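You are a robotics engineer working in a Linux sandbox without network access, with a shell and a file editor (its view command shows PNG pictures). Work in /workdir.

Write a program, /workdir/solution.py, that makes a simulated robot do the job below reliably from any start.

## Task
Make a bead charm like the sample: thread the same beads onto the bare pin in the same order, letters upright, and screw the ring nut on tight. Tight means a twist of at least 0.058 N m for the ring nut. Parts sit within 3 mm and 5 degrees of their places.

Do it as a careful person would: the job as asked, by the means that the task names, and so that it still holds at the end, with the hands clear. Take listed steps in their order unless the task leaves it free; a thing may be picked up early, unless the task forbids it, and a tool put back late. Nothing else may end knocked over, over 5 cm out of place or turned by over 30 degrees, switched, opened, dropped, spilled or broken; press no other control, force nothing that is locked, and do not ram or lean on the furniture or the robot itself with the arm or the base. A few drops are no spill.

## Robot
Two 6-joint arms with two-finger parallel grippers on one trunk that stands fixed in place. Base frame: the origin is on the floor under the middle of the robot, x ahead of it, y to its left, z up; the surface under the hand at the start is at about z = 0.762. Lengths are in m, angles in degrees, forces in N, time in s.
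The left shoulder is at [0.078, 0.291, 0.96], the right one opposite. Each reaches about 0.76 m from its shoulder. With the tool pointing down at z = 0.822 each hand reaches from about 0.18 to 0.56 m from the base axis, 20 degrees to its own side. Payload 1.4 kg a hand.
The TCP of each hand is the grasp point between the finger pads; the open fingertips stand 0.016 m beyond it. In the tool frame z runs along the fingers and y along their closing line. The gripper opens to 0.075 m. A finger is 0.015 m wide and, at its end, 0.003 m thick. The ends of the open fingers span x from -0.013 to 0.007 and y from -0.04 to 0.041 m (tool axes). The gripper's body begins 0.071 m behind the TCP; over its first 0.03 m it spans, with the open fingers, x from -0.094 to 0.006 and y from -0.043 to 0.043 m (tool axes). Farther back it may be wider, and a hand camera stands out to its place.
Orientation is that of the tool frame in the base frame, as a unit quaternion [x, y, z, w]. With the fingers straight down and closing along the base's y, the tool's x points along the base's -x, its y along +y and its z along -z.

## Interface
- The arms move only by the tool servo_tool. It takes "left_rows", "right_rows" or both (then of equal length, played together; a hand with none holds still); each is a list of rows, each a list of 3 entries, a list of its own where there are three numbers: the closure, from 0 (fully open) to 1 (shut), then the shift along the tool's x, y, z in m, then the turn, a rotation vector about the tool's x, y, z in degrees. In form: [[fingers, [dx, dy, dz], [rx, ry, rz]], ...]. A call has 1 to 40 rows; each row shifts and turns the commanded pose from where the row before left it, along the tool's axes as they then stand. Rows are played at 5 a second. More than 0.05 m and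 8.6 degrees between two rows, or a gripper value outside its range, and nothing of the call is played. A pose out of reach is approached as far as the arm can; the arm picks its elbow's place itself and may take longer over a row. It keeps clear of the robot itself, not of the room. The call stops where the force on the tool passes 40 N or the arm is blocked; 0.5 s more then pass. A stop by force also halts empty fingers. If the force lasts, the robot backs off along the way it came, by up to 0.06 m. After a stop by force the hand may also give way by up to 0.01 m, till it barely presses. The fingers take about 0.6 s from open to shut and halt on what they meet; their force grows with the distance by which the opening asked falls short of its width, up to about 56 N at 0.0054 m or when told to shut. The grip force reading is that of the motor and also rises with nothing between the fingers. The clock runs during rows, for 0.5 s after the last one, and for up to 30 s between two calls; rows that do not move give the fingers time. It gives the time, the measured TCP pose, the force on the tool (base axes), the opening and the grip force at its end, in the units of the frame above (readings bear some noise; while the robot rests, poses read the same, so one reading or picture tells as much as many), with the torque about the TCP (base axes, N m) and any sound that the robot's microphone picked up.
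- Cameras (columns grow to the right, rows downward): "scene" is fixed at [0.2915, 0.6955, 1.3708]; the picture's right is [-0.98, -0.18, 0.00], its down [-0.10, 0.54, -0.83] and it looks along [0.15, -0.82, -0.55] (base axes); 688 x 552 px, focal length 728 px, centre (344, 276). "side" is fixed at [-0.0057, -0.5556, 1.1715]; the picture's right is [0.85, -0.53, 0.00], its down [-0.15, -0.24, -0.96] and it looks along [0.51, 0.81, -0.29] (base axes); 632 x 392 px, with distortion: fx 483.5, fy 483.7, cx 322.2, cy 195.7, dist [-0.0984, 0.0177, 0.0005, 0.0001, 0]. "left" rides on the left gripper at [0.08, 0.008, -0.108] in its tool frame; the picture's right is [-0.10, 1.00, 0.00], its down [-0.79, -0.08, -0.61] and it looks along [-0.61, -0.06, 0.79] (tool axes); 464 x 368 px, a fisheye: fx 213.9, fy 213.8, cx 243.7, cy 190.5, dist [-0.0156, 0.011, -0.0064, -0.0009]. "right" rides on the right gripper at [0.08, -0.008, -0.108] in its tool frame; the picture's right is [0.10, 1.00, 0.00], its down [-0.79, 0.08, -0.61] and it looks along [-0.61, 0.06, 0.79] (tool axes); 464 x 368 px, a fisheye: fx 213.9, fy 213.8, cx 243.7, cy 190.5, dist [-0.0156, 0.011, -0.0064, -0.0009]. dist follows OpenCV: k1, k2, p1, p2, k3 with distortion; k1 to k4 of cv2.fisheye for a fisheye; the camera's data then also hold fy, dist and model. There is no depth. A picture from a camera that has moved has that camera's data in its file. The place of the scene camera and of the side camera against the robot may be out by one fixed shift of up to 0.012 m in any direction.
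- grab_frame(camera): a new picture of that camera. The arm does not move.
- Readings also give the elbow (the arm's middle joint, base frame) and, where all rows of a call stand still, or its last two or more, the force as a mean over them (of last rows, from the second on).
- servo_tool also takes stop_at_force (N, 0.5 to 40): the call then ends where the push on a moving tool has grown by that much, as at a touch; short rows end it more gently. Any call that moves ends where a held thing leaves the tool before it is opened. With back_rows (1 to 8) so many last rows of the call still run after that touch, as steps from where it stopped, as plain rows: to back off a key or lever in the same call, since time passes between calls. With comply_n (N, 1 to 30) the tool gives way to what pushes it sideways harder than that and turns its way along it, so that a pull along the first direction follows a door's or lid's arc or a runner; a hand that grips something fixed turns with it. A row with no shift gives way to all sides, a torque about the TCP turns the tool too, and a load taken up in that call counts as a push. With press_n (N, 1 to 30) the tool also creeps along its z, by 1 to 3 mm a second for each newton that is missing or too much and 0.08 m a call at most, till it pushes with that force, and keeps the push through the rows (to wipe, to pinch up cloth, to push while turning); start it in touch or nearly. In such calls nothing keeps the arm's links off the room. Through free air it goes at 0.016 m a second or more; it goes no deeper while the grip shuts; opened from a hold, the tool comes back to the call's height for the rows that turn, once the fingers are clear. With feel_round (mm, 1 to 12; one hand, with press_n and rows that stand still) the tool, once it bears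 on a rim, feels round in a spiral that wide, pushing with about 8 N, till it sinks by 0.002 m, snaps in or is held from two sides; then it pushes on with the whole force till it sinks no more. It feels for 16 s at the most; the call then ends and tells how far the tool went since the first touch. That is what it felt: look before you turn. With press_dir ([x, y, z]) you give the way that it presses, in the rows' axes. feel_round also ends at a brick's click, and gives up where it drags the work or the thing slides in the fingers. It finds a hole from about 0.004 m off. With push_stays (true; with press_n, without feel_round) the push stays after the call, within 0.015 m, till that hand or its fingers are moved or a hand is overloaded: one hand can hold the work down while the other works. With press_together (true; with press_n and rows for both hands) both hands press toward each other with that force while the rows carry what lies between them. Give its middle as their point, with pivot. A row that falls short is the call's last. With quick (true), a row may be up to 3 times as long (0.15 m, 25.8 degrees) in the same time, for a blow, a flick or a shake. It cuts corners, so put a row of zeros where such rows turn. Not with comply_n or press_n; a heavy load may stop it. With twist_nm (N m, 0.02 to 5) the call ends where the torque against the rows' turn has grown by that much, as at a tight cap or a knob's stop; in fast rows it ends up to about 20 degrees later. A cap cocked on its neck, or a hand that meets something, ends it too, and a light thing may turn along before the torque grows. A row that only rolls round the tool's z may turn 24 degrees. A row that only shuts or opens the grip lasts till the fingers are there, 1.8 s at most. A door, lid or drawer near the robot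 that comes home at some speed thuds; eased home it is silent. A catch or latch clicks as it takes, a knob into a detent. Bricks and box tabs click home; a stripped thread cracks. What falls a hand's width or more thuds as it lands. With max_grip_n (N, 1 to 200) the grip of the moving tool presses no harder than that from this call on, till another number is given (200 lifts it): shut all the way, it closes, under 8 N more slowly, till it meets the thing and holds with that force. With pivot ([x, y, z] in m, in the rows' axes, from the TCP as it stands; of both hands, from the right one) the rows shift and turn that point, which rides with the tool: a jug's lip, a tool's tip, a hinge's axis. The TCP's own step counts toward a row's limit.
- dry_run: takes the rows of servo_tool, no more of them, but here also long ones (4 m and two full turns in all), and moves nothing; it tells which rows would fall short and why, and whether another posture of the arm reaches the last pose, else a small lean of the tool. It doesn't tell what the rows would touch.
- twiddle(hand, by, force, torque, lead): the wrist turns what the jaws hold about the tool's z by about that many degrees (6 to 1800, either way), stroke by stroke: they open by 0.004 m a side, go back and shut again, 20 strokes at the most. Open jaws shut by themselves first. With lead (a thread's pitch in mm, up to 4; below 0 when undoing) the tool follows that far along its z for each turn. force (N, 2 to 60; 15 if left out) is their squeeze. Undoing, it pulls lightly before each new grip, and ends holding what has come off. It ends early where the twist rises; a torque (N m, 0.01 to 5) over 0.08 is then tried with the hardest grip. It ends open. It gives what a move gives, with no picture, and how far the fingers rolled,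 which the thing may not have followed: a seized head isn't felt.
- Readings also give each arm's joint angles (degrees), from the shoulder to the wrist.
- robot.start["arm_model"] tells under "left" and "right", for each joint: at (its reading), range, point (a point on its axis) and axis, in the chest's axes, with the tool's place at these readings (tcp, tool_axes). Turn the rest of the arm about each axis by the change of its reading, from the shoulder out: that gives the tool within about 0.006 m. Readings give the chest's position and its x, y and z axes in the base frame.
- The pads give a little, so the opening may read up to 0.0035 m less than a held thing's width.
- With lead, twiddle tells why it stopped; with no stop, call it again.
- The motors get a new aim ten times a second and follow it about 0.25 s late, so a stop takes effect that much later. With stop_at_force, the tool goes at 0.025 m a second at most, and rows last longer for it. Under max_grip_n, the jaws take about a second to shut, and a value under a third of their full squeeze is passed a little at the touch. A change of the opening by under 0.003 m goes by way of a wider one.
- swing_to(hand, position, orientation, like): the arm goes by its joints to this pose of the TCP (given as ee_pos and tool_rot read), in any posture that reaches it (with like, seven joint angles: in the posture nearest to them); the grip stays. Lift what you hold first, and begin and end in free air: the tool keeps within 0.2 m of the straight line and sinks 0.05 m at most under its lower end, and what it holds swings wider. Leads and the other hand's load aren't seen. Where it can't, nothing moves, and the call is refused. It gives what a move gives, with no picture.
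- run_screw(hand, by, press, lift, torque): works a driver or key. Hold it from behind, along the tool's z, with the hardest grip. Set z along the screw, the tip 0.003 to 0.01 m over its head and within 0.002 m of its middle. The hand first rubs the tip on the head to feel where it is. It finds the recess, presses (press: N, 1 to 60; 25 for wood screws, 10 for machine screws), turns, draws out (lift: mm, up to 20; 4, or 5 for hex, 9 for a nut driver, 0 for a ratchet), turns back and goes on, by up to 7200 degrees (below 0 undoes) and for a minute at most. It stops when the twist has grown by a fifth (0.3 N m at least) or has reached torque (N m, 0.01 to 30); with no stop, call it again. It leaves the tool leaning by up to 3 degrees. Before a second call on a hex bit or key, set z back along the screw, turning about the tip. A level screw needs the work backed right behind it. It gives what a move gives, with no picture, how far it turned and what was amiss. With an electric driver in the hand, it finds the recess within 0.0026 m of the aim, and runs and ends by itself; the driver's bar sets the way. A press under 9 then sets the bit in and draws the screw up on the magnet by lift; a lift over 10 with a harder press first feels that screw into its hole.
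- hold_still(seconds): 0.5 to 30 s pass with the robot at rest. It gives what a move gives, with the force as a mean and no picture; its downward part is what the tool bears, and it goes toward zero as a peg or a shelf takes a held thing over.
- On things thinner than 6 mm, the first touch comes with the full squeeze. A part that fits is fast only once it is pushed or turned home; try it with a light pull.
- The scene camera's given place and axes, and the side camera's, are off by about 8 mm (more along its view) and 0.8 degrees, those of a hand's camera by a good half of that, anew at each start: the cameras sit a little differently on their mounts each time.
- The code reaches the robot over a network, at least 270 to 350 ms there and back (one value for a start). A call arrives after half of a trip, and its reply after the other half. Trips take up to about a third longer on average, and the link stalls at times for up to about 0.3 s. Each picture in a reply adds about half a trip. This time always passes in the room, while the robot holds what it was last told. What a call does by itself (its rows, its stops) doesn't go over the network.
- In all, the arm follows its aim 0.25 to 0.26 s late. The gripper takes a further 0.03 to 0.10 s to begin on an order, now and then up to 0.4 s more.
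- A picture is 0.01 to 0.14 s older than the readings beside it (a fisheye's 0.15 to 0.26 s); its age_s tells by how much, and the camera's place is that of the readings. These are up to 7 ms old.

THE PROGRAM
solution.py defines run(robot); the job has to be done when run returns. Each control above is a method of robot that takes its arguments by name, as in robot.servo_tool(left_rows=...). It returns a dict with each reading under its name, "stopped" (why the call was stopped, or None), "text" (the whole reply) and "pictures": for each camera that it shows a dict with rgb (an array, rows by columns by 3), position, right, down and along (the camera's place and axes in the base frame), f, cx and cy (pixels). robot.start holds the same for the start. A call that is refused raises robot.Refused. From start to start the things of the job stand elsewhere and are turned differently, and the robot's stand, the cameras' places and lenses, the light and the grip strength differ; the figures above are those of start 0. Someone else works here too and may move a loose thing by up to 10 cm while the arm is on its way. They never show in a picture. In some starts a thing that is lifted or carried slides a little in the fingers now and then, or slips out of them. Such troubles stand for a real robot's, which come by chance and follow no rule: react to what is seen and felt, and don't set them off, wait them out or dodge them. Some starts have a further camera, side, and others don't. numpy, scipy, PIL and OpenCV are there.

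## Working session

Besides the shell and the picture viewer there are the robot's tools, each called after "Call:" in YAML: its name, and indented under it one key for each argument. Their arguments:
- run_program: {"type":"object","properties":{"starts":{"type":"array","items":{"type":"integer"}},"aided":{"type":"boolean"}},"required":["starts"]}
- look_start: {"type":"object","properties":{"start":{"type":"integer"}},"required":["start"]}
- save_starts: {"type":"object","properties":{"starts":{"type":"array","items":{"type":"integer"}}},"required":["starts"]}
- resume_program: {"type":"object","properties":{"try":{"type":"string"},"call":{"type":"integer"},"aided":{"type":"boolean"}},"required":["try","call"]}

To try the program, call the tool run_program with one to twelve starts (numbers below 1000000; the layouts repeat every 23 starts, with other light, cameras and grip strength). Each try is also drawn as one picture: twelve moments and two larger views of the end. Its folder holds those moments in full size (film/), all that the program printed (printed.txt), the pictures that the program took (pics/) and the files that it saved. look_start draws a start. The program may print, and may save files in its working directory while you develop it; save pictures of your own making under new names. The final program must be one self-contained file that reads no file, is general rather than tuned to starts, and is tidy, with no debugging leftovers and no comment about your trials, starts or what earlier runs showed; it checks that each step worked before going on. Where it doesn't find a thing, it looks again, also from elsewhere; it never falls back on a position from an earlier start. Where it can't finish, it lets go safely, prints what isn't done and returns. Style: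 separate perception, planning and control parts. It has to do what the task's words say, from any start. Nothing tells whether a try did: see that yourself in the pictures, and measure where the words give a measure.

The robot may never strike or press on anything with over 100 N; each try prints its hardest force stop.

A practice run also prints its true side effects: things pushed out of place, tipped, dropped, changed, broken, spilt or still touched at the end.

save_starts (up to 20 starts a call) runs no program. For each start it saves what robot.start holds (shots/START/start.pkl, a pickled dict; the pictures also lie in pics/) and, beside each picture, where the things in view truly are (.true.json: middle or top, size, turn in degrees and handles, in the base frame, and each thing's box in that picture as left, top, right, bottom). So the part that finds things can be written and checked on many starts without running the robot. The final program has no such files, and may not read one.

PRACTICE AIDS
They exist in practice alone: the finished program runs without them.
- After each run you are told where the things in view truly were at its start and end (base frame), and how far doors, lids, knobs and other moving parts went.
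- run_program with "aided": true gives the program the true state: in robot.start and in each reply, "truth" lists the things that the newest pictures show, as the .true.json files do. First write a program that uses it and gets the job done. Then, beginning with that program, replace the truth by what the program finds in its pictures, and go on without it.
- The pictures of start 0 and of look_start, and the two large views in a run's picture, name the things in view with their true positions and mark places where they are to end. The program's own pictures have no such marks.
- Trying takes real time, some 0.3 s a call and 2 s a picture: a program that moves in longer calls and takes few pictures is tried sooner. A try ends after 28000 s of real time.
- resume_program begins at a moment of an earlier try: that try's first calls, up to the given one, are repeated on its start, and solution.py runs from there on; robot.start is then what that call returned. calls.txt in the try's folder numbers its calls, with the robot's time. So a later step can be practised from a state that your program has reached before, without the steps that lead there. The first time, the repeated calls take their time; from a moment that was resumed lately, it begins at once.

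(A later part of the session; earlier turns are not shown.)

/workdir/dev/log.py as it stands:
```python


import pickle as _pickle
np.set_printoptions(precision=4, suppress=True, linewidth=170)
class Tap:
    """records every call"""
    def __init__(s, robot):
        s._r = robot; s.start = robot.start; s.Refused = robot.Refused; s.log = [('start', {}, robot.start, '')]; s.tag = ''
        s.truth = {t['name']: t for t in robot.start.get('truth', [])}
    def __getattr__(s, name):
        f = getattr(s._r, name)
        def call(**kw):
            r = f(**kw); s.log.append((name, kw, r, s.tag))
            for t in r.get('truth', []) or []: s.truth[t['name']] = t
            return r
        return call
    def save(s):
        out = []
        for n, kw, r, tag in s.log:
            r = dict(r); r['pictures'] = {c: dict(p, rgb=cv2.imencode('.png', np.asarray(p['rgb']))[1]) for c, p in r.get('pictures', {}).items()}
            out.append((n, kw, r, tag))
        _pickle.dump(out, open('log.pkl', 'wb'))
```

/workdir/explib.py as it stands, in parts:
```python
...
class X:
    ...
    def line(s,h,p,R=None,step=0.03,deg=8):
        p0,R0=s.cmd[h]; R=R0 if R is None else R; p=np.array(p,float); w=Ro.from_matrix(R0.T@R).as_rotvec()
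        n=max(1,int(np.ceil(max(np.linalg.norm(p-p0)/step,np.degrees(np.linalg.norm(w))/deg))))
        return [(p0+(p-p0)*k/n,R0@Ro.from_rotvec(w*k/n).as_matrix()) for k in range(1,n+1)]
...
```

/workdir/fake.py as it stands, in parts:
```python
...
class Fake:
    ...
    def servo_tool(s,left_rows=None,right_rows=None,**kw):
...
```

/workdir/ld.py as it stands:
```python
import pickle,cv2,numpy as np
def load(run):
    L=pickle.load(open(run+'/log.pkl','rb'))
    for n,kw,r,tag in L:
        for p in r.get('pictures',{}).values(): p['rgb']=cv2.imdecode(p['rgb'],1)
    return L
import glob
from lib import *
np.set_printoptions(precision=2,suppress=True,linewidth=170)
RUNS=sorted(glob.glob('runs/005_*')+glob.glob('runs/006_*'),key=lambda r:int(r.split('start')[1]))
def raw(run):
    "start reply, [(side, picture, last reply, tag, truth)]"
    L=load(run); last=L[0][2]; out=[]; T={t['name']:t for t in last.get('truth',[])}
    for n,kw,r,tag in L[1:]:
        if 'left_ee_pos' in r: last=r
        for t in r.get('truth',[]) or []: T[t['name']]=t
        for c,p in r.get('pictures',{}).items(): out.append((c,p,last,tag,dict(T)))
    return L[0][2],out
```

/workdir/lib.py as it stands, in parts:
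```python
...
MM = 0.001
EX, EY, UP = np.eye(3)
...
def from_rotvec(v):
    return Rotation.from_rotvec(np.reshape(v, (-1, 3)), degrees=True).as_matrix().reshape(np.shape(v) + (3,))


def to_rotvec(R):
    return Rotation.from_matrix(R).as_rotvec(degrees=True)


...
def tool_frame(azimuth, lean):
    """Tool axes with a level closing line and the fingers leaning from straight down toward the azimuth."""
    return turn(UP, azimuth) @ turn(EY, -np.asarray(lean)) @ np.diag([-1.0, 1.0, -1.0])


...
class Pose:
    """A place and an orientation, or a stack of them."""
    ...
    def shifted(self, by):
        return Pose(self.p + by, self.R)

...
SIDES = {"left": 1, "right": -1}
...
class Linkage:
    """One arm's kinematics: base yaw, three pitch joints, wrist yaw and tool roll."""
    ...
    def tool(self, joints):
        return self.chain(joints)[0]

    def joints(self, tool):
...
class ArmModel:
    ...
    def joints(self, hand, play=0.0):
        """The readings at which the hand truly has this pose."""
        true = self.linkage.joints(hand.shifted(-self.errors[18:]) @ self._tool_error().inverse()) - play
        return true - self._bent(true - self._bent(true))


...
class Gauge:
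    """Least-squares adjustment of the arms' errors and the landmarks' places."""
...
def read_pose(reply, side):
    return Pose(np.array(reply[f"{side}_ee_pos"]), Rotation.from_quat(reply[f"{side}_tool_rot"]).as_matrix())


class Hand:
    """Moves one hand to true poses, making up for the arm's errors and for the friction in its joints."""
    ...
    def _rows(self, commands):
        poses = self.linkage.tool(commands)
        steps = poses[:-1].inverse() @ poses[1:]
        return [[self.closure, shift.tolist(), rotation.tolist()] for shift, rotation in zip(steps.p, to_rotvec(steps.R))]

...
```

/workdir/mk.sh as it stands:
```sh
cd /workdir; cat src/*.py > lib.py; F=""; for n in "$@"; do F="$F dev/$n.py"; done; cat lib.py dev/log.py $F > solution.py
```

View /workdir/runs/008_start0/film.png

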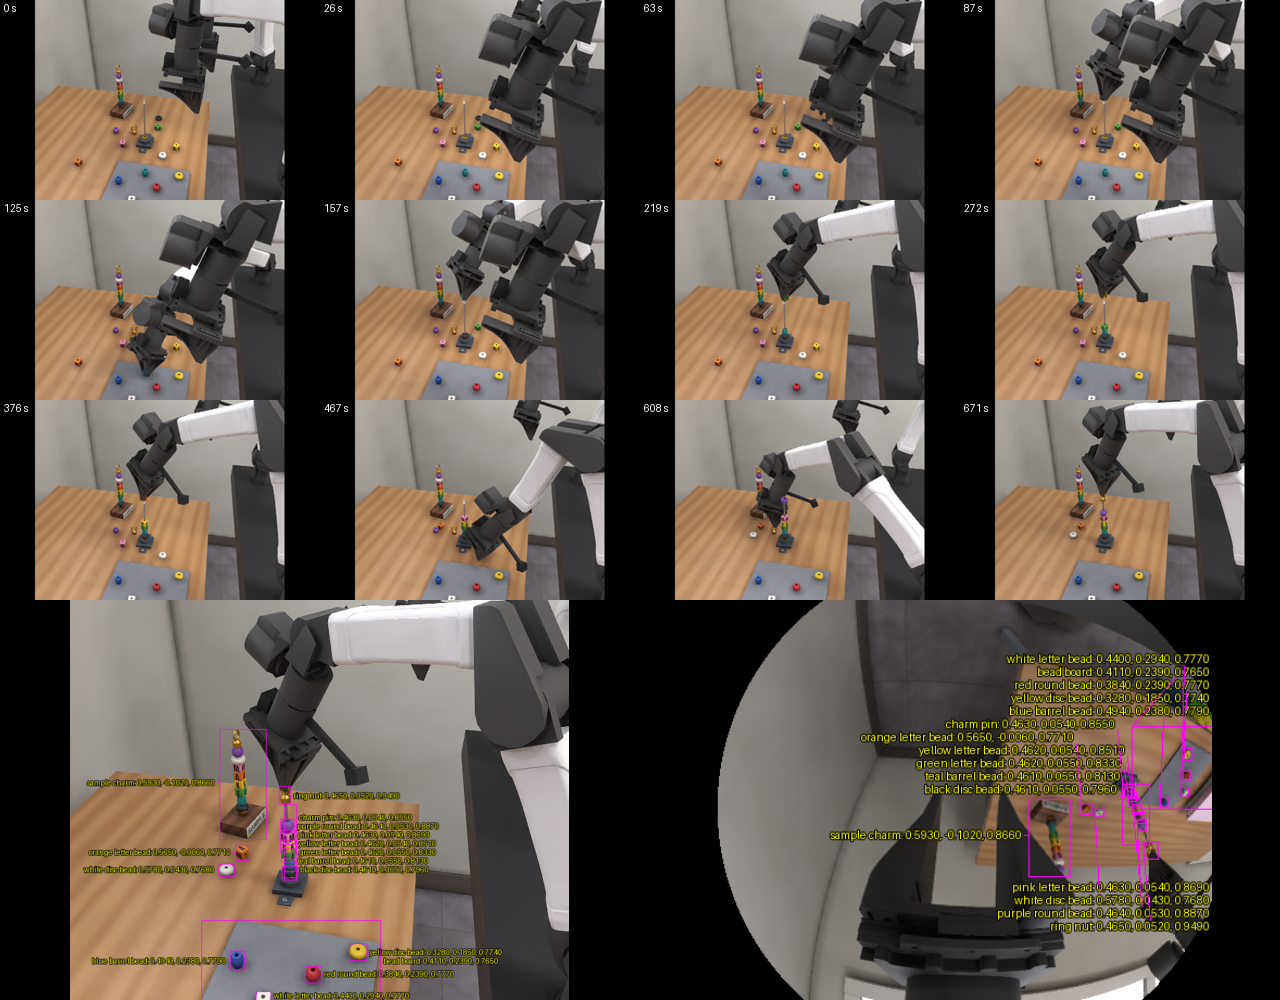

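```bash
cd /workdir && cat > an13.py <<'E'
from ld import *
import sys
def series(run,s):
    L=load(run); st=L[0][2]; link=Linkage(np.array(st['chest position'])+(0.06,0.3*SIDES[s],0))
    cmd=read_pose(st,s); out=[]
    for n,kw,r,tag in L[1:]:
        if n=='servo_tool' and s+'_rows' in kw:
            path=[]
            for g,d,w in kw[s+'_rows']: cmd=cmd@Pose(np.array(d),from_rotvec(np.array(w,float))); path.append(link.joints(cmd))
            out.append((tag,np.array(path),link.joints(read_pose(r,s)),r,kw))
    return link,out
if __name__=='__main__':
    link,S=series(sys.argv[1],sys.argv[2]); a,b=int(sys.argv[3]),int(sys.argv[4])
    for k in range(a,b):
        tag,path,q,r,kw=S[k]; c=path[-1]
        print(k,tag[:9],len(path),'dc',c-S[k-1][1][-1],'dq',q-S[k-1][2],'c-q',c-q)
E
python3 an13.py runs/008_start0 left 8 50 | sed 's/  */ /g'
```

```text
8 look gree 14 dc [-45.74 52.33 -8.11 -62.77 0.01 -1.95] dq [-45.68 51.11 -7.48 -61.51 -0.02 -2.19] c-q [-0.22 0.59 -0.06 -0.63 -0.76 -0.38]
9 near gree 1 dc [-0.43 2.79 2.6 -4.67 -0.03 -0.13] dq [-0.42 2.32 1.96 -4.55 -0.08 0.02] c-q [-0.23 1.05 0.58 -0.75 -0.72 -0.53]
10 near gree 1 dc [-0.02 0.14 0.02 -0.06 0.04 -0.15] dq [ 0.04 0.32 -0.09 -0.02 0.18 -0.05] c-q [-0.29 0.87 0.69 -0.78 -0.86 -0.63]
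11 near gree 1 dc [-0.07 -1.3 0.12 -0.04 -0.16 -0.09] dq [-0. -0.1 0.11 -0.26 0. -0.12] c-q [-0.35 -0.33 0.7 -0.56 -1.03 -0.61]
12 near gree 1 dc [-0.06 -0.08 0.01 1.3 -0.14 0. ] dq [-0.07 -0.07 0.5 -0. -0.29 -0.13] c-q [-0.35 -0.34 0.2 0.75 -0.88 -0.48]
13 near gree 1 dc [ 0.01 -0.01 -1.2 0.22 0.79 0.3 ] dq [-0.08 0.1 -0.39 0.32 0.27 0.1 ] c-q [-0.26 -0.45 -0.61 0.66 -0.36 -0.28]
14 near gree 1 dc [ 0.3 -0.12 -0.1 -0.63 -0.81 0.05] dq [ 0.2 -0.06 -0.23 -0.15 -0.51 -0.14] c-q [-0.16 -0.51 -0.49 0.18 -0.66 -0.09]
15 near gree 1 dc [-0.3 -0.05 1.04 0.37 0.81 0.17] dq [-0.24 -0.02 0.04 0.16 0.14 0.1 ] c-q [-0.22 -0.54 0.51 0.39 0. -0.01]
16 down gree 5 dc [ 0.18 3.83 1.1 -4.56 0.24 0.1 ] dq [ 0.08 2.72 0.48 -3.13 0.18 0.02] c-q [-0.12 0.56 1.13 -1.04 0.06 0.07]
17 down gree 1 dc [ 0.13 -1.31 0.52 -0.47 0.04 0.07] dq [ 0.09 -0.16 1.07 -1.39 -0. 0.02] c-q [-0.08 -0.58 0.59 -0.11 0.11 0.12]
18 down gree 1 dc [-0.04 -0.03 -1.19 1.3 0.05 0.05] dq [-0.03 0.07 -0.25 0.43 0.07 0.02] c-q [-0.08 -0.68 -0.35 0.75 0.09 0.15]
19 down gree 1 dc [-0. -0.09 -0.29 0.49 -0.02 0.03] dq [-0.08 -0.05 0.07 -0.19 0.04 -0.05] c-q [-0. -0.71 -0.71 1.43 0.04 0.23]
20 down gree 1 dc [ 0.08 -0.03 -0.37 0.68 -0.25 0.08] dq [ 0.05 0.1 -1.24 1.7 -0.13 0.16] c-q [ 0.03 -0.84 0.16 0.41 -0.08 0.16]
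21 down gree 1 dc [ 0.03 -0.15 1.21 -1.3 0.26 -0.3 ] dq [-0.09 -0.17 0.91 -0.99 -0.05 -0.19] c-q [ 0.15 -0.82 0.46 0.1 0.23 0.05]
22 down gree 1 dc [ 0.12 0.04 -0.03 -0.03 0.12 0.3 ] dq [ 0.06 -0. -0.03 0.05 0.06 0.15] c-q [ 0.21 -0.78 0.47 0.02 0.29 0.2 ]
23 grip gree 6 dc [0. 0. 0. 0. 0. 0.] dq [ 0.1 -0.02 -0.03 0.07 0.34 0.16] c-q [ 0.11 -0.76 0.5 -0.05 -0.05 0.05]
24 lift gree 5 dc [-0.05 -5.95 -4.29 10.21 -0.75 -0.31] dq [ 0.13 -5.63 -3.41 9.3 -0.01 -0.02] c-q [-0.08 -1.08 -0.37 0.86 -0.8 -0.25]
25 over gree 8 dc [ 9.38 -14.37 -12.44 27.87 -3.63 -4.89] dq [ 9.28 -14.56 -13.13 27.23 -3.41 -4.24] c-q [ 0.03 -0.9 0.31 1.49 -1.02 -0.91]
26 over gree 1 dc [-0.29 1.35 3.6 -4.62 -0.13 -0.51] dq [-0.22 0.05 4.12 -2.93 -0.35 -0.94] c-q [-0.05 0.39 -0.2 -0.19 -0.79 -0.47]
27 over gree 1 dc [ 0.3 0.09 -1.2 -0.36 0.79 0.44] dq [ 0.22 0. -0. -0.82 0.37 0.18] c-q [ 0.04 0.48 -1.4 0.26 -0.38 -0.21]
28 over gree 1 dc [-0.3 0.1 -0.63 1.31 -0.8 0.24] dq [-0.29 0.06 -1.12 0.68 -0.45 -0. ] c-q [ 0.03 0.53 -0.9 0.89 -0.73 0.03]
29 over gree 1 dc [ 0.31 0.02 1.22 -1.31 0.8 0.25] dq [ 0.26 -0.05 0.39 -0.51 0.22 0.22] c-q [ 0.08 0.6 -0.08 0.1 -0.15 0.06]
30 over gree 1 dc [-0.03 0.08 0.12 1.3 0.07 0.01] dq [ 0.03 0.16 -0.14 0.61 0.08 0.06] c-q [ 0.01 0.52 0.18 0.79 -0.16 0.02]
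31 over gree 1 dc [-0.27 -0.47 0.25 -1.3 -0.02 -0.02] dq [-0.21 -0.1 0.15 -0.2 0.03 0.04] c-q [-0.05 0.16 0.28 -0.31 -0.2 -0.04]
32 over gree 1 dc [ 0.3 0.02 0.11 -0.11 -0.07 -0.27] dq [ 0.06 -0.02 0.05 -0.23 -0.19 -0.11] c-q [ 0.19 0.2 0.34 -0.19 -0.08 -0.21]
33 over gree 1 dc [ 0.09 0.48 0.46 -0.44 0.16 0.04] dq [ 0.1 0.07 0.13 -0.21 0.02 -0.02] c-q [ 0.18 0.61 0.67 -0.42 0.06 -0.15]
34 over gree 1 dc [-0.02 0.02 0.32 -0.11 0.13 0.26] dq [ 0.05 0.06 0.72 -0.43 0.11 -0.02] c-q [ 0.11 0.56 0.26 -0.09 0.08 0.13]
35 over gree 1 dc [-0.28 -0.05 -1.21 1.3 0.02 0.07] dq [-0.11 -0.02 -0.54 0.39 0.23 0.2 ] c-q [-0.07 0.53 -0.4 0.81 -0.13 -0. ]
36 over gree 1 dc [ 0.04 -0.02 1.21 -0.38 -0.8 -0.3 ] dq [-0.09 0.03 0.25 0.05 -0.35 -0.14] c-q [ 0.06 0.48 0.56 0.38 -0.58 -0.16]
37 over gree 1 dc [ 0.26 -0.16 -0.95 -0.92 0.8 0.02] dq [ 0.18 0.01 0.01 -0.09 0.28 -0.01] c-q [ 0.14 0.31 -0.41 -0.44 -0.06 -0.13]
38 over gree 1 dc [-0.22 -0.28 -0.26 -0.02 -0.8 0.02] dq [-0.19 -0.08 -0.65 -0.2 -0.23 -0.05] c-q [ 0.12 0.11 -0.02 -0.26 -0.64 -0.05]
39 over gree 1 dc [ 0.31 -1.31 2.63 -0.88 0.85 0.34] dq [ 0.24 -0.04 1.77 -0.47 0.47 0.11] c-q [ 0.19 -1.16 0.84 -0.67 -0.25 0.18]
40 over gree 1 dc [-0. -0.47 0.18 -0.23 -0.8 0.05] dq [ 0.03 -0.53 0.21 -0.12 -0.23 0.02] c-q [ 0.16 -1.09 0.81 -0.79 -0.82 0.22]
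41 over gree 1 dc [-0.03 0.39 -0.03 -0.12 -0.09 0.03] dq [-0.01 -0.01 0.09 -0.22 -0.03 0.03] c-q [ 0.14 -0.69 0.68 -0.69 -0.88 0.22]
42 over gree 1 dc [-0.08 1.61 -3.05 2.47 -0.08 -0.03] dq [ 0.02 0.09 -1.62 1.15 0.04 0.05] c-q [ 0.04 0.83 -0.75 0.63 -1. 0.14]
43 over gree 1 dc [-0.2 0.69 -0.39 0.12 -0.11 -0.3 ] dq [-0.26 0.5 -0.06 -0.08 -0.51 -0.14] c-q [ 0.09 1.02 -1.08 0.83 -0.6 -0.01]
44 over gree 1 dc [ 0.3 0.18 -0.34 0.2 0.8 0.3 ] dq [ 0.23 0.48 -0.89 0.35 0.34 0.13] c-q [ 0.16 0.72 -0.53 0.68 -0.14 0.15]
45 over gree 1 dc [-0.04 -1.3 1.21 -1.31 0.06 -0.21] dq [-0.06 -0.01 -0.03 -0.1 0.05 -0.07] c-q [ 0.17 -0.57 0.71 -0.53 -0.13 0.02]
46 over gree 1 dc [ 0.02 -0.28 0.58 -0.06 0.01 0.01] dq [ 0.07 -0.07 1.04 -0.48 0.04 0.02] c-q [ 0.13 -0.77 0.26 -0.11 -0.15 0.01]
47 over gree 1 dc [-0.14 -0.2 -1.21 1.3 -0.03 -0.01] dq [-0.13 0.01 -0.17 0.28 -0.01 -0.01] c-q [ 0.11 -0.99 -0.77 0.91 -0.18 0.01]
48 insert gr 1 dc [ 0.15 -0.14 1.73 -2.04 -0.01 0.02] dq [ 0.14 -0.06 -0.16 -0.28 0.01 -0.06] c-q [ 0.13 -1.07 1.11 -0.84 -0.2 0.08]
49 insert gr 3 dc [-0.05 0.03 1.45 -1.33 -0.02 0.07] dq [ 0.01 -0.29 1.96 -1.67 0.01 0.01] c-q [ 0.06 -0.75 0.6 -0.5 -0.23 0.14]
```

```bash
cd /workdir && python3 - <<'E'
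from an13 import *
link,S=series('runs/008_start0','left')
for k in range(17,24):
    tag,path,q,r,kw=S[k]; print(r['t'],r['left_ee_pos'],r['left_tool_rot'],r['left_joint angles'],q)
print(S[23][3]['text'])
link,S=series('runs/008_start0','right')
for tag,path,q,r,kw in S:
    if r['stopped']: print(r['stopped'])
E
tail -12 runs/008_start0/notes.txt | sed -e 's/array//g' -e 's/  */ /g' | cut -c1-330
cat > dev/e6.py <<'E'
def run(robot):
    import pickle
    g = Gauge(); h = Hand(robot, 'left', g); link = h.linkage; out = []
    cmd = [link.joints(read_pose(robot.start, 'left'))]
    def play(path, tag, **kw):
        r = robot.servo_tool(left_rows=h._rows(np.vstack([cmd[0], path])), **kw); cmd[0] = np.array(path[-1])
        out.append((tag, np.array(path), {k: v for k, v in r.items() if k not in ('truth', 'pictures', 'text')}))
    q0 = link.joints(Pose(np.array([.46, .12, .98]), tool_frame(-30, 35)))
    play(np.linspace(cmd[0], q0, 25)[1:], 'go')
    for j in range(6):
        e = np.eye(6)[j]; d = .2 if j in (1, 2, 3, 4) else .1
        for s in [1] * 12 + [-1] * 24 + [1] * 12: play([cmd[0] + s * d * e], 'stair%d' % j)
    for j in range(6):
        e = np.eye(6)[j]
        for s in (3, -3):
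            play(cmd[0] + np.linspace(0, s, 6)[1:, None] * e, 'step%d' % j)
            for n in (1, 1, 1, 10, 25): play([cmd[0]] * n, 'wait%d' % j)
    pickle.dump(out, open('id.pkl', 'wb'))
E
sh mk.sh e6
```

```text
186.8 [0.4315, -0.0195, 0.7746] [0.364, 0.885, -0.106, 0.269] [40.4, 42.0, 0.0, 100.3, 4.2, 88.0, -3.7] [-40.39  41.98 100.35   4.1    1.92   3.75]
187.8 [0.431, -0.0197, 0.7746] [0.365, 0.886, -0.106, 0.267] [40.4, 42.0, 0.0, 100.2, 4.4, 88.1, -3.7] [-40.42  42.05 100.1    4.53   1.99   3.76]
188.9 [0.4308, -0.0206, 0.775] [0.365, 0.885, -0.107, 0.268] [40.5, 42.0, 0.0, 100.1, 4.5, 88.1, -3.7] [-40.5   41.99 100.17   4.34   2.03   3.71]
189.9 [0.4323, -0.0207, 0.7777] [0.366, 0.886, -0.104, 0.264] [40.4, 42.0, 0.0, 99.1, 5.9, 88.2, -3.8] [-40.45  42.09  98.93   6.05   1.9    3.87]
190.9 [0.4306, -0.0203, 0.7761] [0.365, 0.886, -0.105, 0.266] [40.5, 41.9, 0.0, 99.8, 5.1, 88.1, -3.7] [-40.55  41.92  99.84   5.05   1.85   3.68]
192.0 [0.4309, -0.02, 0.7762] [0.366, 0.886, -0.105, 0.266] [40.5, 41.9, 0.0, 99.8, 5.2, 88.1, -3.8] [-40.49  41.92  99.81   5.1    1.91   3.83]
195.6 [0.4309, -0.02, 0.7764] [0.367, 0.885, -0.107, 0.265] [40.3, 41.9, 0.0, 99.8, 5.2, 87.6, -4.0] [-40.39  41.9   99.77   5.18   2.26   3.99]
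t: 195.6
left_ee_pos: [0.4309, -0.02, 0.7764]
left_tool_rot: [0.367, 0.885, -0.107, 0.265]
left_contact_force: [1.5, -1.1, -0.5]
left_mean force: [1.4, -1.32, -0.34]
left_torque: [0.01, -0.02, 0.05]
left_opening: 0.0176
left_grasp_force: 22.3
left_joint angles: [40.3, 41.9, 0.0, 99.8, 5.2, 87.6, -4.0]
left_elbow: [0.209, 0.1725, 1.1568]
right_ee_pos: [0.2797, -0.3156, 1.0326]
right_tool_rot: [-0.022, 0.99, 0.009, 0.14]
right_contact_force: [1.5, 0.0, 0.8]
right_mean force: [1.74, 0.12, 0.99]
right_torque: [-0.04, -0.05, -0.03]
right_opening: 0.0332
right_grasp_force: 0.0
right_joint angles: [-4.7, -15.0, 0.0, 104.8, 74.3, 87.3, -6.9]
right_elbow: [0.0122, -0.2966, 1.2136]
left joints allow a turn about the tool's z of: [110.0, -120.0]
chest position: [0.0, 0.0001, 0.96]
chest axes: [[1.0, 0.0, 0.0], [0.0, 1.0, 0.0], [0.0, 0.0, 1.0]]
stopped in row 3 (right hand): the force on the tool changed by as much as was asked; the commanded pose now lies on the row's line, as far along as the tool got
down None [ 2.8736 -1.3109 9.096 ] [9.63, 4.16, 1.92, 3.52, 7.7, 2.01]
grip 0.0034 24.0 (([511., 12., 780.]), 20.0, 1) [0.362 0.3071 1.2682]
lift None 0.0034 (([512., 12., 829.]), 20.0, 1) [512.7684 11.4393 830.0425]
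over None 0.0034
align [4.89, 3.35, 3.97, 3.77, 1.93, 0.79] [1. 3. 5.5] (([459., 52., 956.]), -30.0, 1)
align [7.05, 3.66, 1.34, 3.1, 1.54, 0.7] [-1. 1. -3.5] (([461., 54., 965.]), -30.0, 0)
align [5.75, 1.7, 1.23, 1.69, 1.56, 0.52] [0. 0. 1.5] (([460., 55., 960.]), -30.0, 1)
align [1.4, 1.66, 1.23, 1.16, 4.03, 3.24] [ 1. -1. 0.5] (([459., 56., 961.]), -30.0, 1)
ins 6 None [-0.0131 -0.6212 -2.5116] (([461., 55., 959.]), -30.0, 0) [0.6, -0.4, 2.0]
ins 10 None [ -0.0792 0.3218 -12.9752] (([461., 55., 949.]), -30.0, 0) [-1.2, 0.0, -0.3]
ins 14 None [ -0.095 -0.1761 -12.9639] (([461., 55., 949.]), -30.0, 0) [3.1, -1.9, 4.7]
ins 19 None [ 4.3247 -2.529 -13.5549] (([465., 52., 949.]), -30.0, 2) [3.0, -1.4, 6.9]
```

Call:
run_program:
  starts: [0]

```text
start 0: the program ran to its end; ended at 479 s after 361 calls; force stops 0; side effects: none; picture: runs/009_start0/film.png
truly, at the start (base frame, m): black disc bead middle [0.441, -0.086, 0.768], turned 158.0 degrees; teal barrel bead middle [0.426, 0.196, 0.779], turned 16.0 degrees; green letter bead middle [0.432, -0.027, 0.771], turned -45.0 degrees; yellow letter bead middle [0.352, 0.063, 0.771], turned 57.0 degrees; orange letter bead middle [0.64, 0.189, 0.771], turned -10.0 degrees; pink letter bead middle [0.53, 0.083, 0.771], turned -170.0 degrees; white disc bead middle [0.391, 0.107, 0.768], turned 108.0 degrees; purple round bead middle [0.576, 0.02, 0.771], turned 86.0 degrees; ring nut middle [0.51, 0.013, 0.779], turned 27.0 degrees; yellow disc bead middle [0.328, 0.185, 0.774], turned -91.0 degrees; red round bead middle [0.384, 0.24, 0.777], turned -92.0 degrees; charm pin middle [0.46, 0.055, 0.855], turned -90.0 degrees; bead board middle [0.411, 0.239, 0.765], turned -91.0 degrees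; white letter bead middle [0.439, 0.294, 0.777], turned -83.0 degrees; blue barrel bead middle [0.494, 0.238, 0.779], turned -100.0 degrees; sample charm middle [0.593, -0.102, 0.866], turned -101.0 degrees
truly, at the end (base frame, m): black disc bead middle [0.441, -0.086, 0.768], turned 158.0 degrees; teal barrel bead middle [0.426, 0.196, 0.779], turned 16.0 degrees; green letter bead middle [0.432, -0.027, 0.771], turned -45.0 degrees; yellow letter bead middle [0.352, 0.063, 0.771], turned 57.0 degrees; orange letter bead middle [0.64, 0.189, 0.771], turned -10.0 degrees; pink letter bead middle [0.53, 0.083, 0.771], turned -170.0 degrees; white disc bead middle [0.391, 0.107, 0.768], turned 108.0 degrees; purple round bead middle [0.576, 0.02, 0.771], turned 86.0 degrees; ring nut middle [0.51, 0.013, 0.779], turned 27.0 degrees; charm pin middle [0.46, 0.055, 0.855], turned -90.0 degrees; blue barrel bead middle [0.494, 0.238, 0.779], turned -100.0 degrees; red round bead middle [0.384, 0.24, 0.777], turned -92.0 degrees; bead board middle [0.411, 0.239, 0.765], turned -91.0 degrees; yellow disc bead middle [0.328, 0.185, 0.774], turned -91.0 degrees; white letter bead middle [0.439, 0.294, 0.777], turned -83.0 degrees; sample charm middle [0.593, -0.102, 0.866], turned -101.0 degrees
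```

```bash
cd /workdir && cat > an14.py <<'E'
import pickle
from ld import *
D=pickle.load(open('runs/009_start0/id.pkl','rb')); link=Linkage(np.array([.06,.3,.96]))
C=np.array([d[1][-1] for d in D]); Q=np.array([link.joints(read_pose(d[2],'left')) for d in D]); A=np.array([d[2]['left_joint angles'] for d in D])
A=np.c_[-A[:,0],A[:,1],A[:,3],A[:,4],90-A[:,5],-A[:,6]]
print('ik-read',(Q-A).mean(0),(Q-A).std(0))
im=np.full((700,1200,3),255,np.uint8)
for j in range(6):
    o=np.array([200+400*(j%3),175+350*(j//3)]); k=[i for i,d in enumerate(D) if d[0]=='stair%d'%j]; sc=60 if j in(1,2,3,4) else 120
    for t in range(-2,3): cv2.line(im,(o[0]+t*sc,o[1]-170),(o[0]+t*sc,o[1]+170),(220,220,220)); cv2.line(im,(o[0]-190,o[1]+t*sc),(o[0]+190,o[1]+t*sc),(220,220,220))
    c0=C[k[0]-1,j]
    P=np.c_[o[0]+sc*(C[k,j]-c0),o[1]-sc*((Q[k,j]+A[k,j])/2-c0)].astype(np.int32); cv2.polylines(im,[P],False,(0,0,255))
    for p in P: cv2.circle(im,tuple(map(int,p)),2,(0,0,0),-1)
cv2.imwrite('v/a.png',im)
for j in range(6):
    k=[i for i,d in enumerate(D) if d[0] in('step%d'%j,'wait%d'%j)]; print(j,(C-(Q+A)/2)[k,j])
E
python3 an14.py
```

```text
ik-read [-0.    0.01 -0.   -0.01 -0.   -0.  ] [0.04 0.05 0.08 0.09 0.07 0.06]
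0 [ 0.26  0.25  0.25  0.25  0.24  0.17 -0.14 -0.13 -0.16 -0.15 -0.09 -0.07]
1 [ 0.66  0.66  0.66  0.66  0.66  0.65 -0.71 -0.71 -0.72 -0.72 -0.65 -0.63]
2 [ 0.22  0.03  0.02  0.01  0.    0.06 -0.91 -0.9  -0.88 -0.87 -0.85 -0.85]
3 [ 1.18  1.19  1.18  1.18  1.16  1.15 -1.01 -0.97 -0.99 -0.91 -0.55 -0.57]
4 [ 0.41  0.44  0.44  0.44  0.44  0.44 -0.43 -0.44 -0.44 -0.44 -0.44 -0.44]
5 [ 0.58  0.59  0.59  0.59  0.59  0.6  -0.51 -0.51 -0.5  -0.5  -0.51 -0.51]
```

View /workdir/v/a.png

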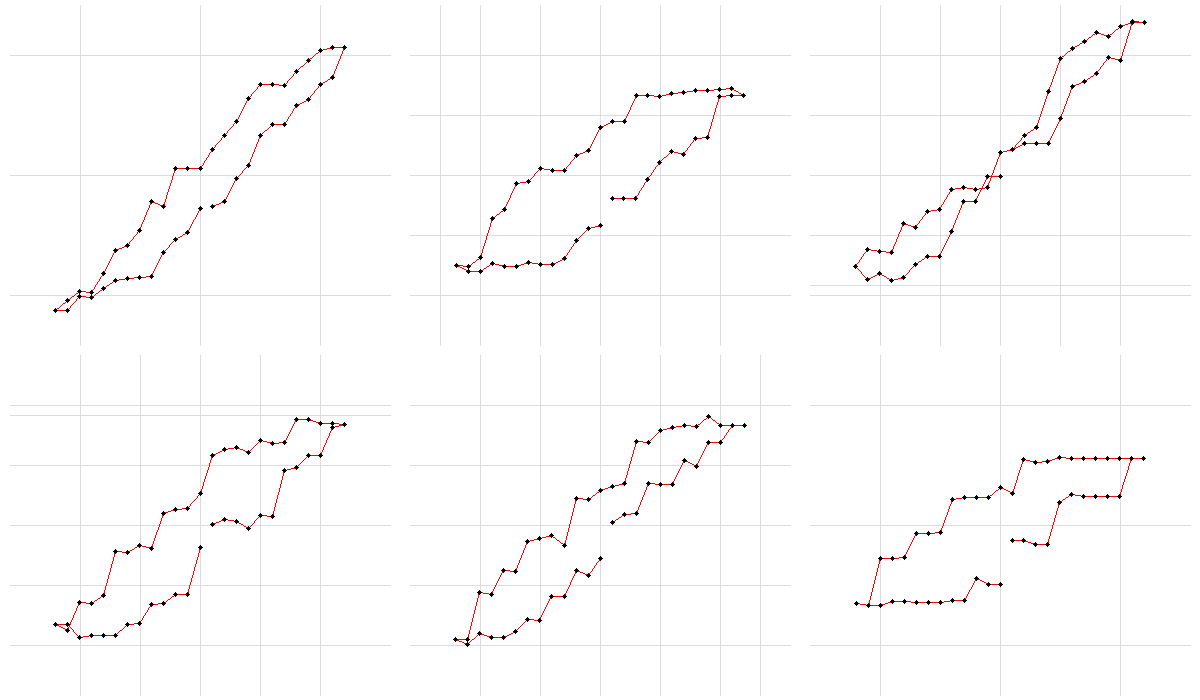

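```bash
cd /workdir && cat >> an14.py <<'E'
M=(Q+A)/2
for j in (1,3,5):
    k=[i for i,d in enumerate(D) if d[0]=='stair%d'%j][:30]
    print('joint',j); print((C-M)[k].T.round(1))
E
python3 an14.py | tail -n +8 | sed 's/  */ /g'
```

```text
joint 1
[[ 0.3 0.3 0.2 0.2 0.2 0.2 0.1 0.2 0.1 0.2 0.2 0.2 0.1 0.1 0.1 0.1 0.3 0.2 0.1 0.1 0. 0.1 0. 0.1 -0. 0. -0. 0. -0.1 -0. ]
 [ 0.6 0.8 1. 0.9 0.8 0.8 1.1 1. 1.2 0.7 0.9 1.1 0.8 0.6 0.4 0.2 0. -0.2 -0.3 -0.5 -0.7 -0.5 -0.7 -0.8 -0.6 -0.7 -0.7 -0.9 -1.1 -1.1]
 [-0.1 -0.1 -0.2 -0.1 -0.5 -0.4 -0.4 -0.5 -0.5 -0.5 -0.5 -0.5 -0.5 -0.5 -0.5 -0.5 -0.5 -0.5 -0.5 -0.4 -0.4 -0.5 -0.5 -0.4 -0.4 -0.5 -0.5 -0.4 -0.2 -0.3]
 [-0.2 -0.2 -0.2 -0.2 0.1 0.1 0.1 0.1 0.2 0.1 0.2 0.2 0.1 0.1 0.3 0.2 0.2 0.3 0.3 0.2 0.2 0.3 0.3 0.3 0.3 0.3 0.3 0.3 0.2 0.3]
 [ 0.3 0.3 0.3 0.3 0.2 0.3 0.2 0.3 0.2 0.3 0.3 0.3 0.2 0.3 0.2 0.2 0.2 0.2 0.2 0.2 0.2 0.2 0.2 0.3 0.2 0.2 0.1 0.2 0.1 0.2]
 [ 0.2 0.2 0.2 0.1 0.2 0.1 0.1 0.1 0.1 0.2 0.2 0.2 0.1 0.1 0.1 0.1 0.2 0.2 0.2 0.2 0.2 0.2 0.2 0.2 0.2 0.1 0.2 0.2 0.1 0.2]]
joint 3
[[-0. -0.1 0.1 -0. 0.1 -0. -0.1 -0.1 0.1 -0. 0.1 -0. -0.1 0. -0.1 -0.1 -0.1 -0. -0. -0.1 -0. -0.1 -0.1 0.1 -0. -0. -0.1 -0. 0. -0. ]
 [ 0.1 0.1 0.1 0.2 0.2 0.2 0.2 0.2 0.1 0.2 0.2 0.2 0.2 0.2 0.1 0.1 0.2 0.2 0.2 0.1 0.1 0.1 0.1 0.1 0.2 0.1 0.1 0.1 0.1 0.1]
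 [ 0. 0. -0. -0.4 -0.3 -0.3 -0.2 -0.2 -0.2 -0.3 -0.3 -0.3 -0.3 -0.2 -0.1 -0.1 -0. -0. -0. -0. 0. 0. -0. 0. -0. -0. -0. 0. 0. 0.1]
 [ 0.2 0.3 0.5 0.9 0.8 1.1 0.5 0.6 0.6 0.8 0.6 0.7 0.5 0.3 0. -0.2 0. -0.2 -0.4 -0.4 -0.7 -0.9 -1. -0.5 -0.5 -0.7 -0.8 -0.4 -0.7 -0.7]
 [ 0.1 0. 0.2 0.1 0.2 0. -0. -0. 0.2 0.1 0.1 0.1 0.1 0.1 -0. -0. 0. -0. -0. -0. 0.1 -0. -0. 0.1 -0. -0. -0. 0. 0.1 0. ]
 [ 0.2 0.2 0.1 0.2 0.2 0.1 0.1 0.1 0.1 0.2 0.1 0.2 0.2 0.2 0.1 0.1 0.2 0.1 0.1 0.1 0.2 0.1 0.1 0.2 0.1 0.1 0.1 0.2 0.2 0.2]]
joint 5
[[ 0. 0. -0. -0. 0.1 -0.1 -0. -0. -0. -0. -0. -0. -0. -0. -0. -0. -0.1 -0.2 -0.1 -0. -0. 0. -0.1 -0.1 -0. -0. -0. -0. -0. -0. ]
 [ 0.1 0.1 0.1 0.1 0.1 0.1 0.1 0.1 0.1 0.1 0.1 0.1 0.1 0.1 0.1 0.1 0.1 0.1 0.1 0.1 0.1 0.1 0.1 0.1 0.1 0.1 0.1 0.1 0.1 0.1]
 [-0.1 -0.1 -0.2 -0.2 -0.2 -0.2 -0.2 -0.2 -0.2 -0.2 -0.2 -0.2 -0.2 -0.2 -0.2 -0.2 -0.1 -0.1 -0.1 -0.1 -0.1 -0.1 -0.1 -0.1 -0.1 -0.1 -0.2 -0.2 -0.2 -0.2]
 [ 0.1 0.1 0.1 0.1 0.2 0.2 0.2 0.2 0.2 0.2 0.2 0.2 0.2 0.2 0.2 0.2 0.2 0.2 0.1 0.1 0.2 0.2 0.2 0.2 0.2 0.2 0.2 0.2 0.2 0.2]
 [ 0.6 0.6 0.6 0.6 0.6 0.5 0.6 0.5 0.5 0.5 0.5 0.5 0.5 0.5 0.5 0.5 0.1 0.1 0.1 0.2 0.2 0.2 0.1 0.1 0.1 0.1 0.1 0.1 0.1 0.1]
 [ 0.2 0.3 0.5 0.6 0.3 0.3 0.5 0.6 0.7 0.8 0.5 0.6 0.5 0.4 0.3 0.2 0.1 0. -0.1 -0.1 -0.2 -0.3 -0.2 -0.3 -0.3 -0.4 -0.5 -0.6 -0.4 -0.5]]
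```

```bash
cd /workdir && cat > dev/e7.py <<'E'
def run(robot):
    import pickle
    g = Gauge(); h = Hand(robot, 'left', g); link = h.linkage; out = []; rng = np.random.default_rng(1)
    cmd = [link.joints(read_pose(robot.start, 'left'))]
    def play(path, tag, **kw):
        r = robot.servo_tool(left_rows=h._rows(np.vstack([cmd[0], path])), **kw); cmd[0] = np.array(path[-1])
        out.append((tag, np.array(path), {k: v for k, v in r.items() if k not in ('truth', 'pictures', 'text')}))
    P = Pose(np.array([.46, .12, .96]), tool_frame(-30, 35)); q0 = link.joints(P); up = link.joints(P.shifted(0.02 * UP)) - q0
    play(np.linspace(cmd[0], q0, 25)[1:], 'go')
    side = np.array([1.0, -1.0, 0, 0, 2, 2])
    def T(d, shares): return lambda q: q + np.outer(shares, d)
    dec = lambda n: np.array([(-1) ** k * (1 - k / n) for k in range(n + 1)])
    F = np.array([.4, 1.2, -.9, 1.5, .9, .8])
    tests = {
        'up1': T(up + side, [1, 1, 0, 0]), 'up2': T(up + side, [1, 1, .5, 0, 0]), 'up4': T(up + side, [1, 1, .75, .5, .25, 0, 0]),
        'up10': T(up + side, np.r_[1, np.linspace(1, 0, 11), 0]), 'soft': T(up + side, [1, 1, .7, .45, .25, .12, .04, 0, 0]),
        'plain2': T(up, [1, 1, .5, 0, 0]), 'plain6': T(up, np.r_[1, np.linspace(1, 0, 7), 0]),
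        'dith8': T(2 * F, dec(8)), 'dith16': T(2 * F, dec(16)), 'dith16s': T(1.3 * F, dec(16)), 'dithslow': T(1.5 * F, np.repeat(dec(10), 2)),
    }
    for name, f in tests.items():
        for k in range(14):
            play(f(link.joints(P.shifted(rng.uniform(-1.5, 1.5, 3) * MM * (k > 5)))), name)
    pickle.dump(out, open('id.pkl', 'wb'))
E
sh mk.sh e7
```

```text
(no output)
```

Call:
run_program:
  starts: [0]
  aided: true

```text
start 0: the program ran to its end; ended at 466 s after 155 calls; force stops 0; side effects: none; picture: runs/010_start0/film.png
truly, at the start (base frame, m): black disc bead middle [0.441, -0.086, 0.768], turned 158.0 degrees; teal barrel bead middle [0.426, 0.196, 0.779], turned 16.0 degrees; green letter bead middle [0.432, -0.027, 0.771], turned -45.0 degrees; yellow letter bead middle [0.352, 0.063, 0.771], turned 57.0 degrees; orange letter bead middle [0.64, 0.189, 0.771], turned -10.0 degrees; pink letter bead middle [0.53, 0.083, 0.771], turned -170.0 degrees; white disc bead middle [0.391, 0.107, 0.768], turned 108.0 degrees; purple round bead middle [0.576, 0.02, 0.771], turned 86.0 degrees; ring nut middle [0.51, 0.013, 0.779], turned 27.0 degrees; yellow disc bead middle [0.328, 0.185, 0.774], turned -91.0 degrees; red round bead middle [0.384, 0.24, 0.777], turned -92.0 degrees; charm pin middle [0.46, 0.055, 0.855], turned -90.0 degrees; bead board middle [0.411, 0.239, 0.765], turned -91.0 degrees; white letter bead middle [0.439, 0.294, 0.777], turned -83.0 degrees; blue barrel bead middle [0.494, 0.238, 0.779], turned -100.0 degrees; sample charm middle [0.593, -0.102, 0.866], turned -101.0 degrees
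truly, at the end (base frame, m): black disc bead middle [0.441, -0.086, 0.768], turned 158.0 degrees; teal barrel bead middle [0.426, 0.196, 0.779], turned 16.0 degrees; green letter bead middle [0.432, -0.027, 0.771], turned -45.0 degrees; yellow letter bead middle [0.352, 0.063, 0.771], turned 57.0 degrees; orange letter bead middle [0.64, 0.189, 0.771], turned -10.0 degrees; pink letter bead middle [0.53, 0.083, 0.771], turned -170.0 degrees; white disc bead middle [0.391, 0.107, 0.768], turned 108.0 degrees; purple round bead middle [0.576, 0.02, 0.771], turned 86.0 degrees; ring nut middle [0.51, 0.013, 0.779], turned 27.0 degrees; charm pin middle [0.46, 0.055, 0.855], turned -90.0 degrees; blue barrel bead middle [0.494, 0.238, 0.779], turned -100.0 degrees; red round bead middle [0.384, 0.24, 0.777], turned -92.0 degrees; bead board middle [0.411, 0.239, 0.765], turned -91.0 degrees; yellow disc bead middle [0.328, 0.185, 0.774], turned -91.0 degrees; white letter bead middle [0.439, 0.294, 0.777], turned -83.0 degrees; sample charm middle [0.593, -0.102, 0.866], turned -101.0 degrees
```

```bash
cd /workdir && cat > an15.py <<'E'
import pickle,sys
from ld import *
D=pickle.load(open(sys.argv[1]+'/id.pkl','rb')); link=Linkage(np.array([.06,.3,.96]))
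C=np.array([d[1][-1] for d in D]); Q=np.array([link.joints(read_pose(d[2],'left')) for d in D]); A=np.array([d[2]['left_joint angles'] for d in D])
A=np.c_[-A[:,0],A[:,1],A[:,3],A[:,4],90-A[:,5],-A[:,6]]; M=(Q+A)/2
E=(np.array([d[2]['left_ee_pos'] for d in D])-link.tool(C).p)*1e3
for name in dict.fromkeys(d[0] for d in D[1:]):
    k=[i for i,d in enumerate(D) if d[0]==name]
    print('%-8s'%name,'mean',E[k[1:]].mean(0).round(1),'same',E[k[1:6]].std(0),'var',E[k[6:]].std(0),'lag',(C-M)[k[1:]].mean(0),'sd',(C-M)[k[1:]].std(0))
E
python3 an15.py $(ls -d runs/010*) | sed 's/  */ /g'
```

```text
up1 mean [0.3 3. 6.2] same [1.22 1.09 2.24] var [0.93 1.27 1.71] lag [-0.55 0.85 0.1 -0.37 -0.63 -0.59] sd [0.19 0.15 0.41 0.27 0.25 0.15]
up2 mean [0. 0.4 5.9] same [0.38 1.23 1.1 ] var [1.07 0.64 2.55] lag [-0.21 0.56 0.45 -0.55 -0.54 -0.39] sd [0.16 0.26 0.48 0.39 0.15 0.15]
up4 mean [-0.6 0.2 5.1] same [0.85 0.32 0.51] var [0.78 0.83 1.79] lag [-0.14 0.52 0.39 -0.63 -0.53 -0.49] sd [0.11 0.17 0.32 0.26 0.14 0.13]
up10 mean [0.6 1.9 6.5] same [0.25 0.44 0.46] var [0.74 0.61 0.63] lag [-0.42 0.65 0.43 -0.55 -0.55 -0.5 ] sd [0.15 0.1 0.2 0.16 0.18 0.16]
soft mean [1.6 3.4 6.1] same [0.43 0.26 0.63] var [0.43 0.32 1. ] lag [-0.69 0.52 0.54 -0.59 -0.7 -0.57] sd [0.08 0.07 0.3 0.28 0.17 0.17]
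plain2 mean [0.9 1.6 6.3] same [0.39 0.31 0.67] var [0.52 0.79 1.7 ] lag [-0.37 0.41 0.78 -0.83 -0.36 0.01] sd [0.1 0.11 0.23 0.16 0.08 0.11]
plain6 mean [0.8 1.3 4.9] same [0.53 0.43 0.9 ] var [0.28 0.32 1.44] lag [-0.3 0.24 0.74 -0.79 -0.23 0.16] sd [0.05 0.14 0.16 0.17 0.05 0.08]
dith8 mean [ 2.1 2.8 -0.3] same [0.38 0.49 1.26] var [0.89 0.53 0.74] lag [-0.52 -0.21 0.25 -0.09 -0.18 0.06] sd [0.09 0.15 0.24 0.19 0.13 0.13]
dith16 mean [ 2.7 3.9 -0.8] same [0.4 0.45 1.24] var [0.83 0.9 0.72] lag [-0.75 -0.36 0.35 -0.18 -0.4 -0.1 ] sd [0.1 0.16 0.21 0.14 0.1 0.12]
dith16s mean [ 4.2 4.7 -0.3] same [0.58 0.36 0.72] var [0.76 0.65 1.15] lag [-1. -0.51 0.61 -0.21 -0.61 -0.21] sd [0.08 0.2 0.18 0.19 0.11 0.06]
dithslow mean [ 4.1 4.2 -1.4] same [0.38 0.75 0.86] var [0.61 0.69 1.17] lag [-0.96 -0.56 0.42 0.06 -0.65 -0.04] sd [0.09 0.16 0.21 0.22 0.12 0.12]
```

```bash
cd /workdir && cat >> an15.py <<'E'
W=np.array([to_rotvec(read_pose(d[2],'left').R@link.tool(c).R.T) for d,c in zip(D,C)])
im=np.full((600,1250,3),255,np.uint8)
for o,X,sc in ((180,E,15),(480,W,80)):
    cv2.line(im,(0,o),(1250,o),(200,200,200))
    for a,col in enumerate(((0,0,255),(0,160,0),(255,0,0))):
        P=np.c_[np.arange(len(X))*1240/len(X),o-sc*X[:,a]].astype(np.int32); cv2.polylines(im,[P],False,col)
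for i in range(1,len(D)):
    if D[i][0]!=D[i-1][0]: x=int(i*1240/len(D)); cv2.line(im,(x,0),(x,600),(200,200,200)); cv2.putText(im,D[i][0],(x,12),0,.4,(0,0,0))
cv2.imwrite('v/a.png',im)
E
python3 an15.py runs/010_start0 >/dev/null; head -c 1200 runs/010_start0/calls.txt
```

```text
1 5.7 s servo_tool
2 7.3 s servo_tool
3 9.0 s servo_tool
4 10.6 s servo_tool
5 12.4 s servo_tool
6 14.0 s servo_tool
7 15.6 s servo_tool
8 17.4 s servo_tool
9 19.0 s servo_tool
10 20.7 s servo_tool
11 22.3 s servo_tool
12 23.9 s servo_tool
13 25.6 s servo_tool
14 27.2 s servo_tool
15 28.9 s servo_tool
16 30.7 s servo_tool
17 32.6 s servo_tool
18 34.4 s servo_tool
19 36.3 s servo_tool
20 38.1 s servo_tool
21 40.0 s servo_tool
22 41.8 s servo_tool
23 43.7 s servo_tool
24 45.6 s servo_tool
25 47.5 s servo_tool
26 49.3 s servo_tool
27 51.2 s servo_tool
28 53.0 s servo_tool
29 54.9 s servo_tool
30 57.1 s servo_tool
31 59.4 s servo_tool
32 61.7 s servo_tool
33 64.0 s servo_tool
34 66.2 s servo_tool
35 68.5 s servo_tool
36 70.8 s servo_tool
37 73.0 s servo_tool
38 75.3 s servo_tool
39 77.5 s servo_tool
40 79.8 s servo_tool
41 82.1 s servo_tool
42 84.4 s servo_tool
43 86.6 s servo_tool
44 90.1 s servo_tool
45 93.5 s servo_tool
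46 97.0 s servo_tool
47 100.6 s servo_tool
48 104.0 s servo_tool
49 107.5 s servo_tool
50 111.0 s servo_tool
51 114.4 s servo_tool
52 117.9 s servo_tool
53 121.4 s servo_tool
54 124.8 s servo_tool
55 128.3 s servo_tool
56 131.8 s servo_tool
57 135.2 s servo_tool
58 1
```

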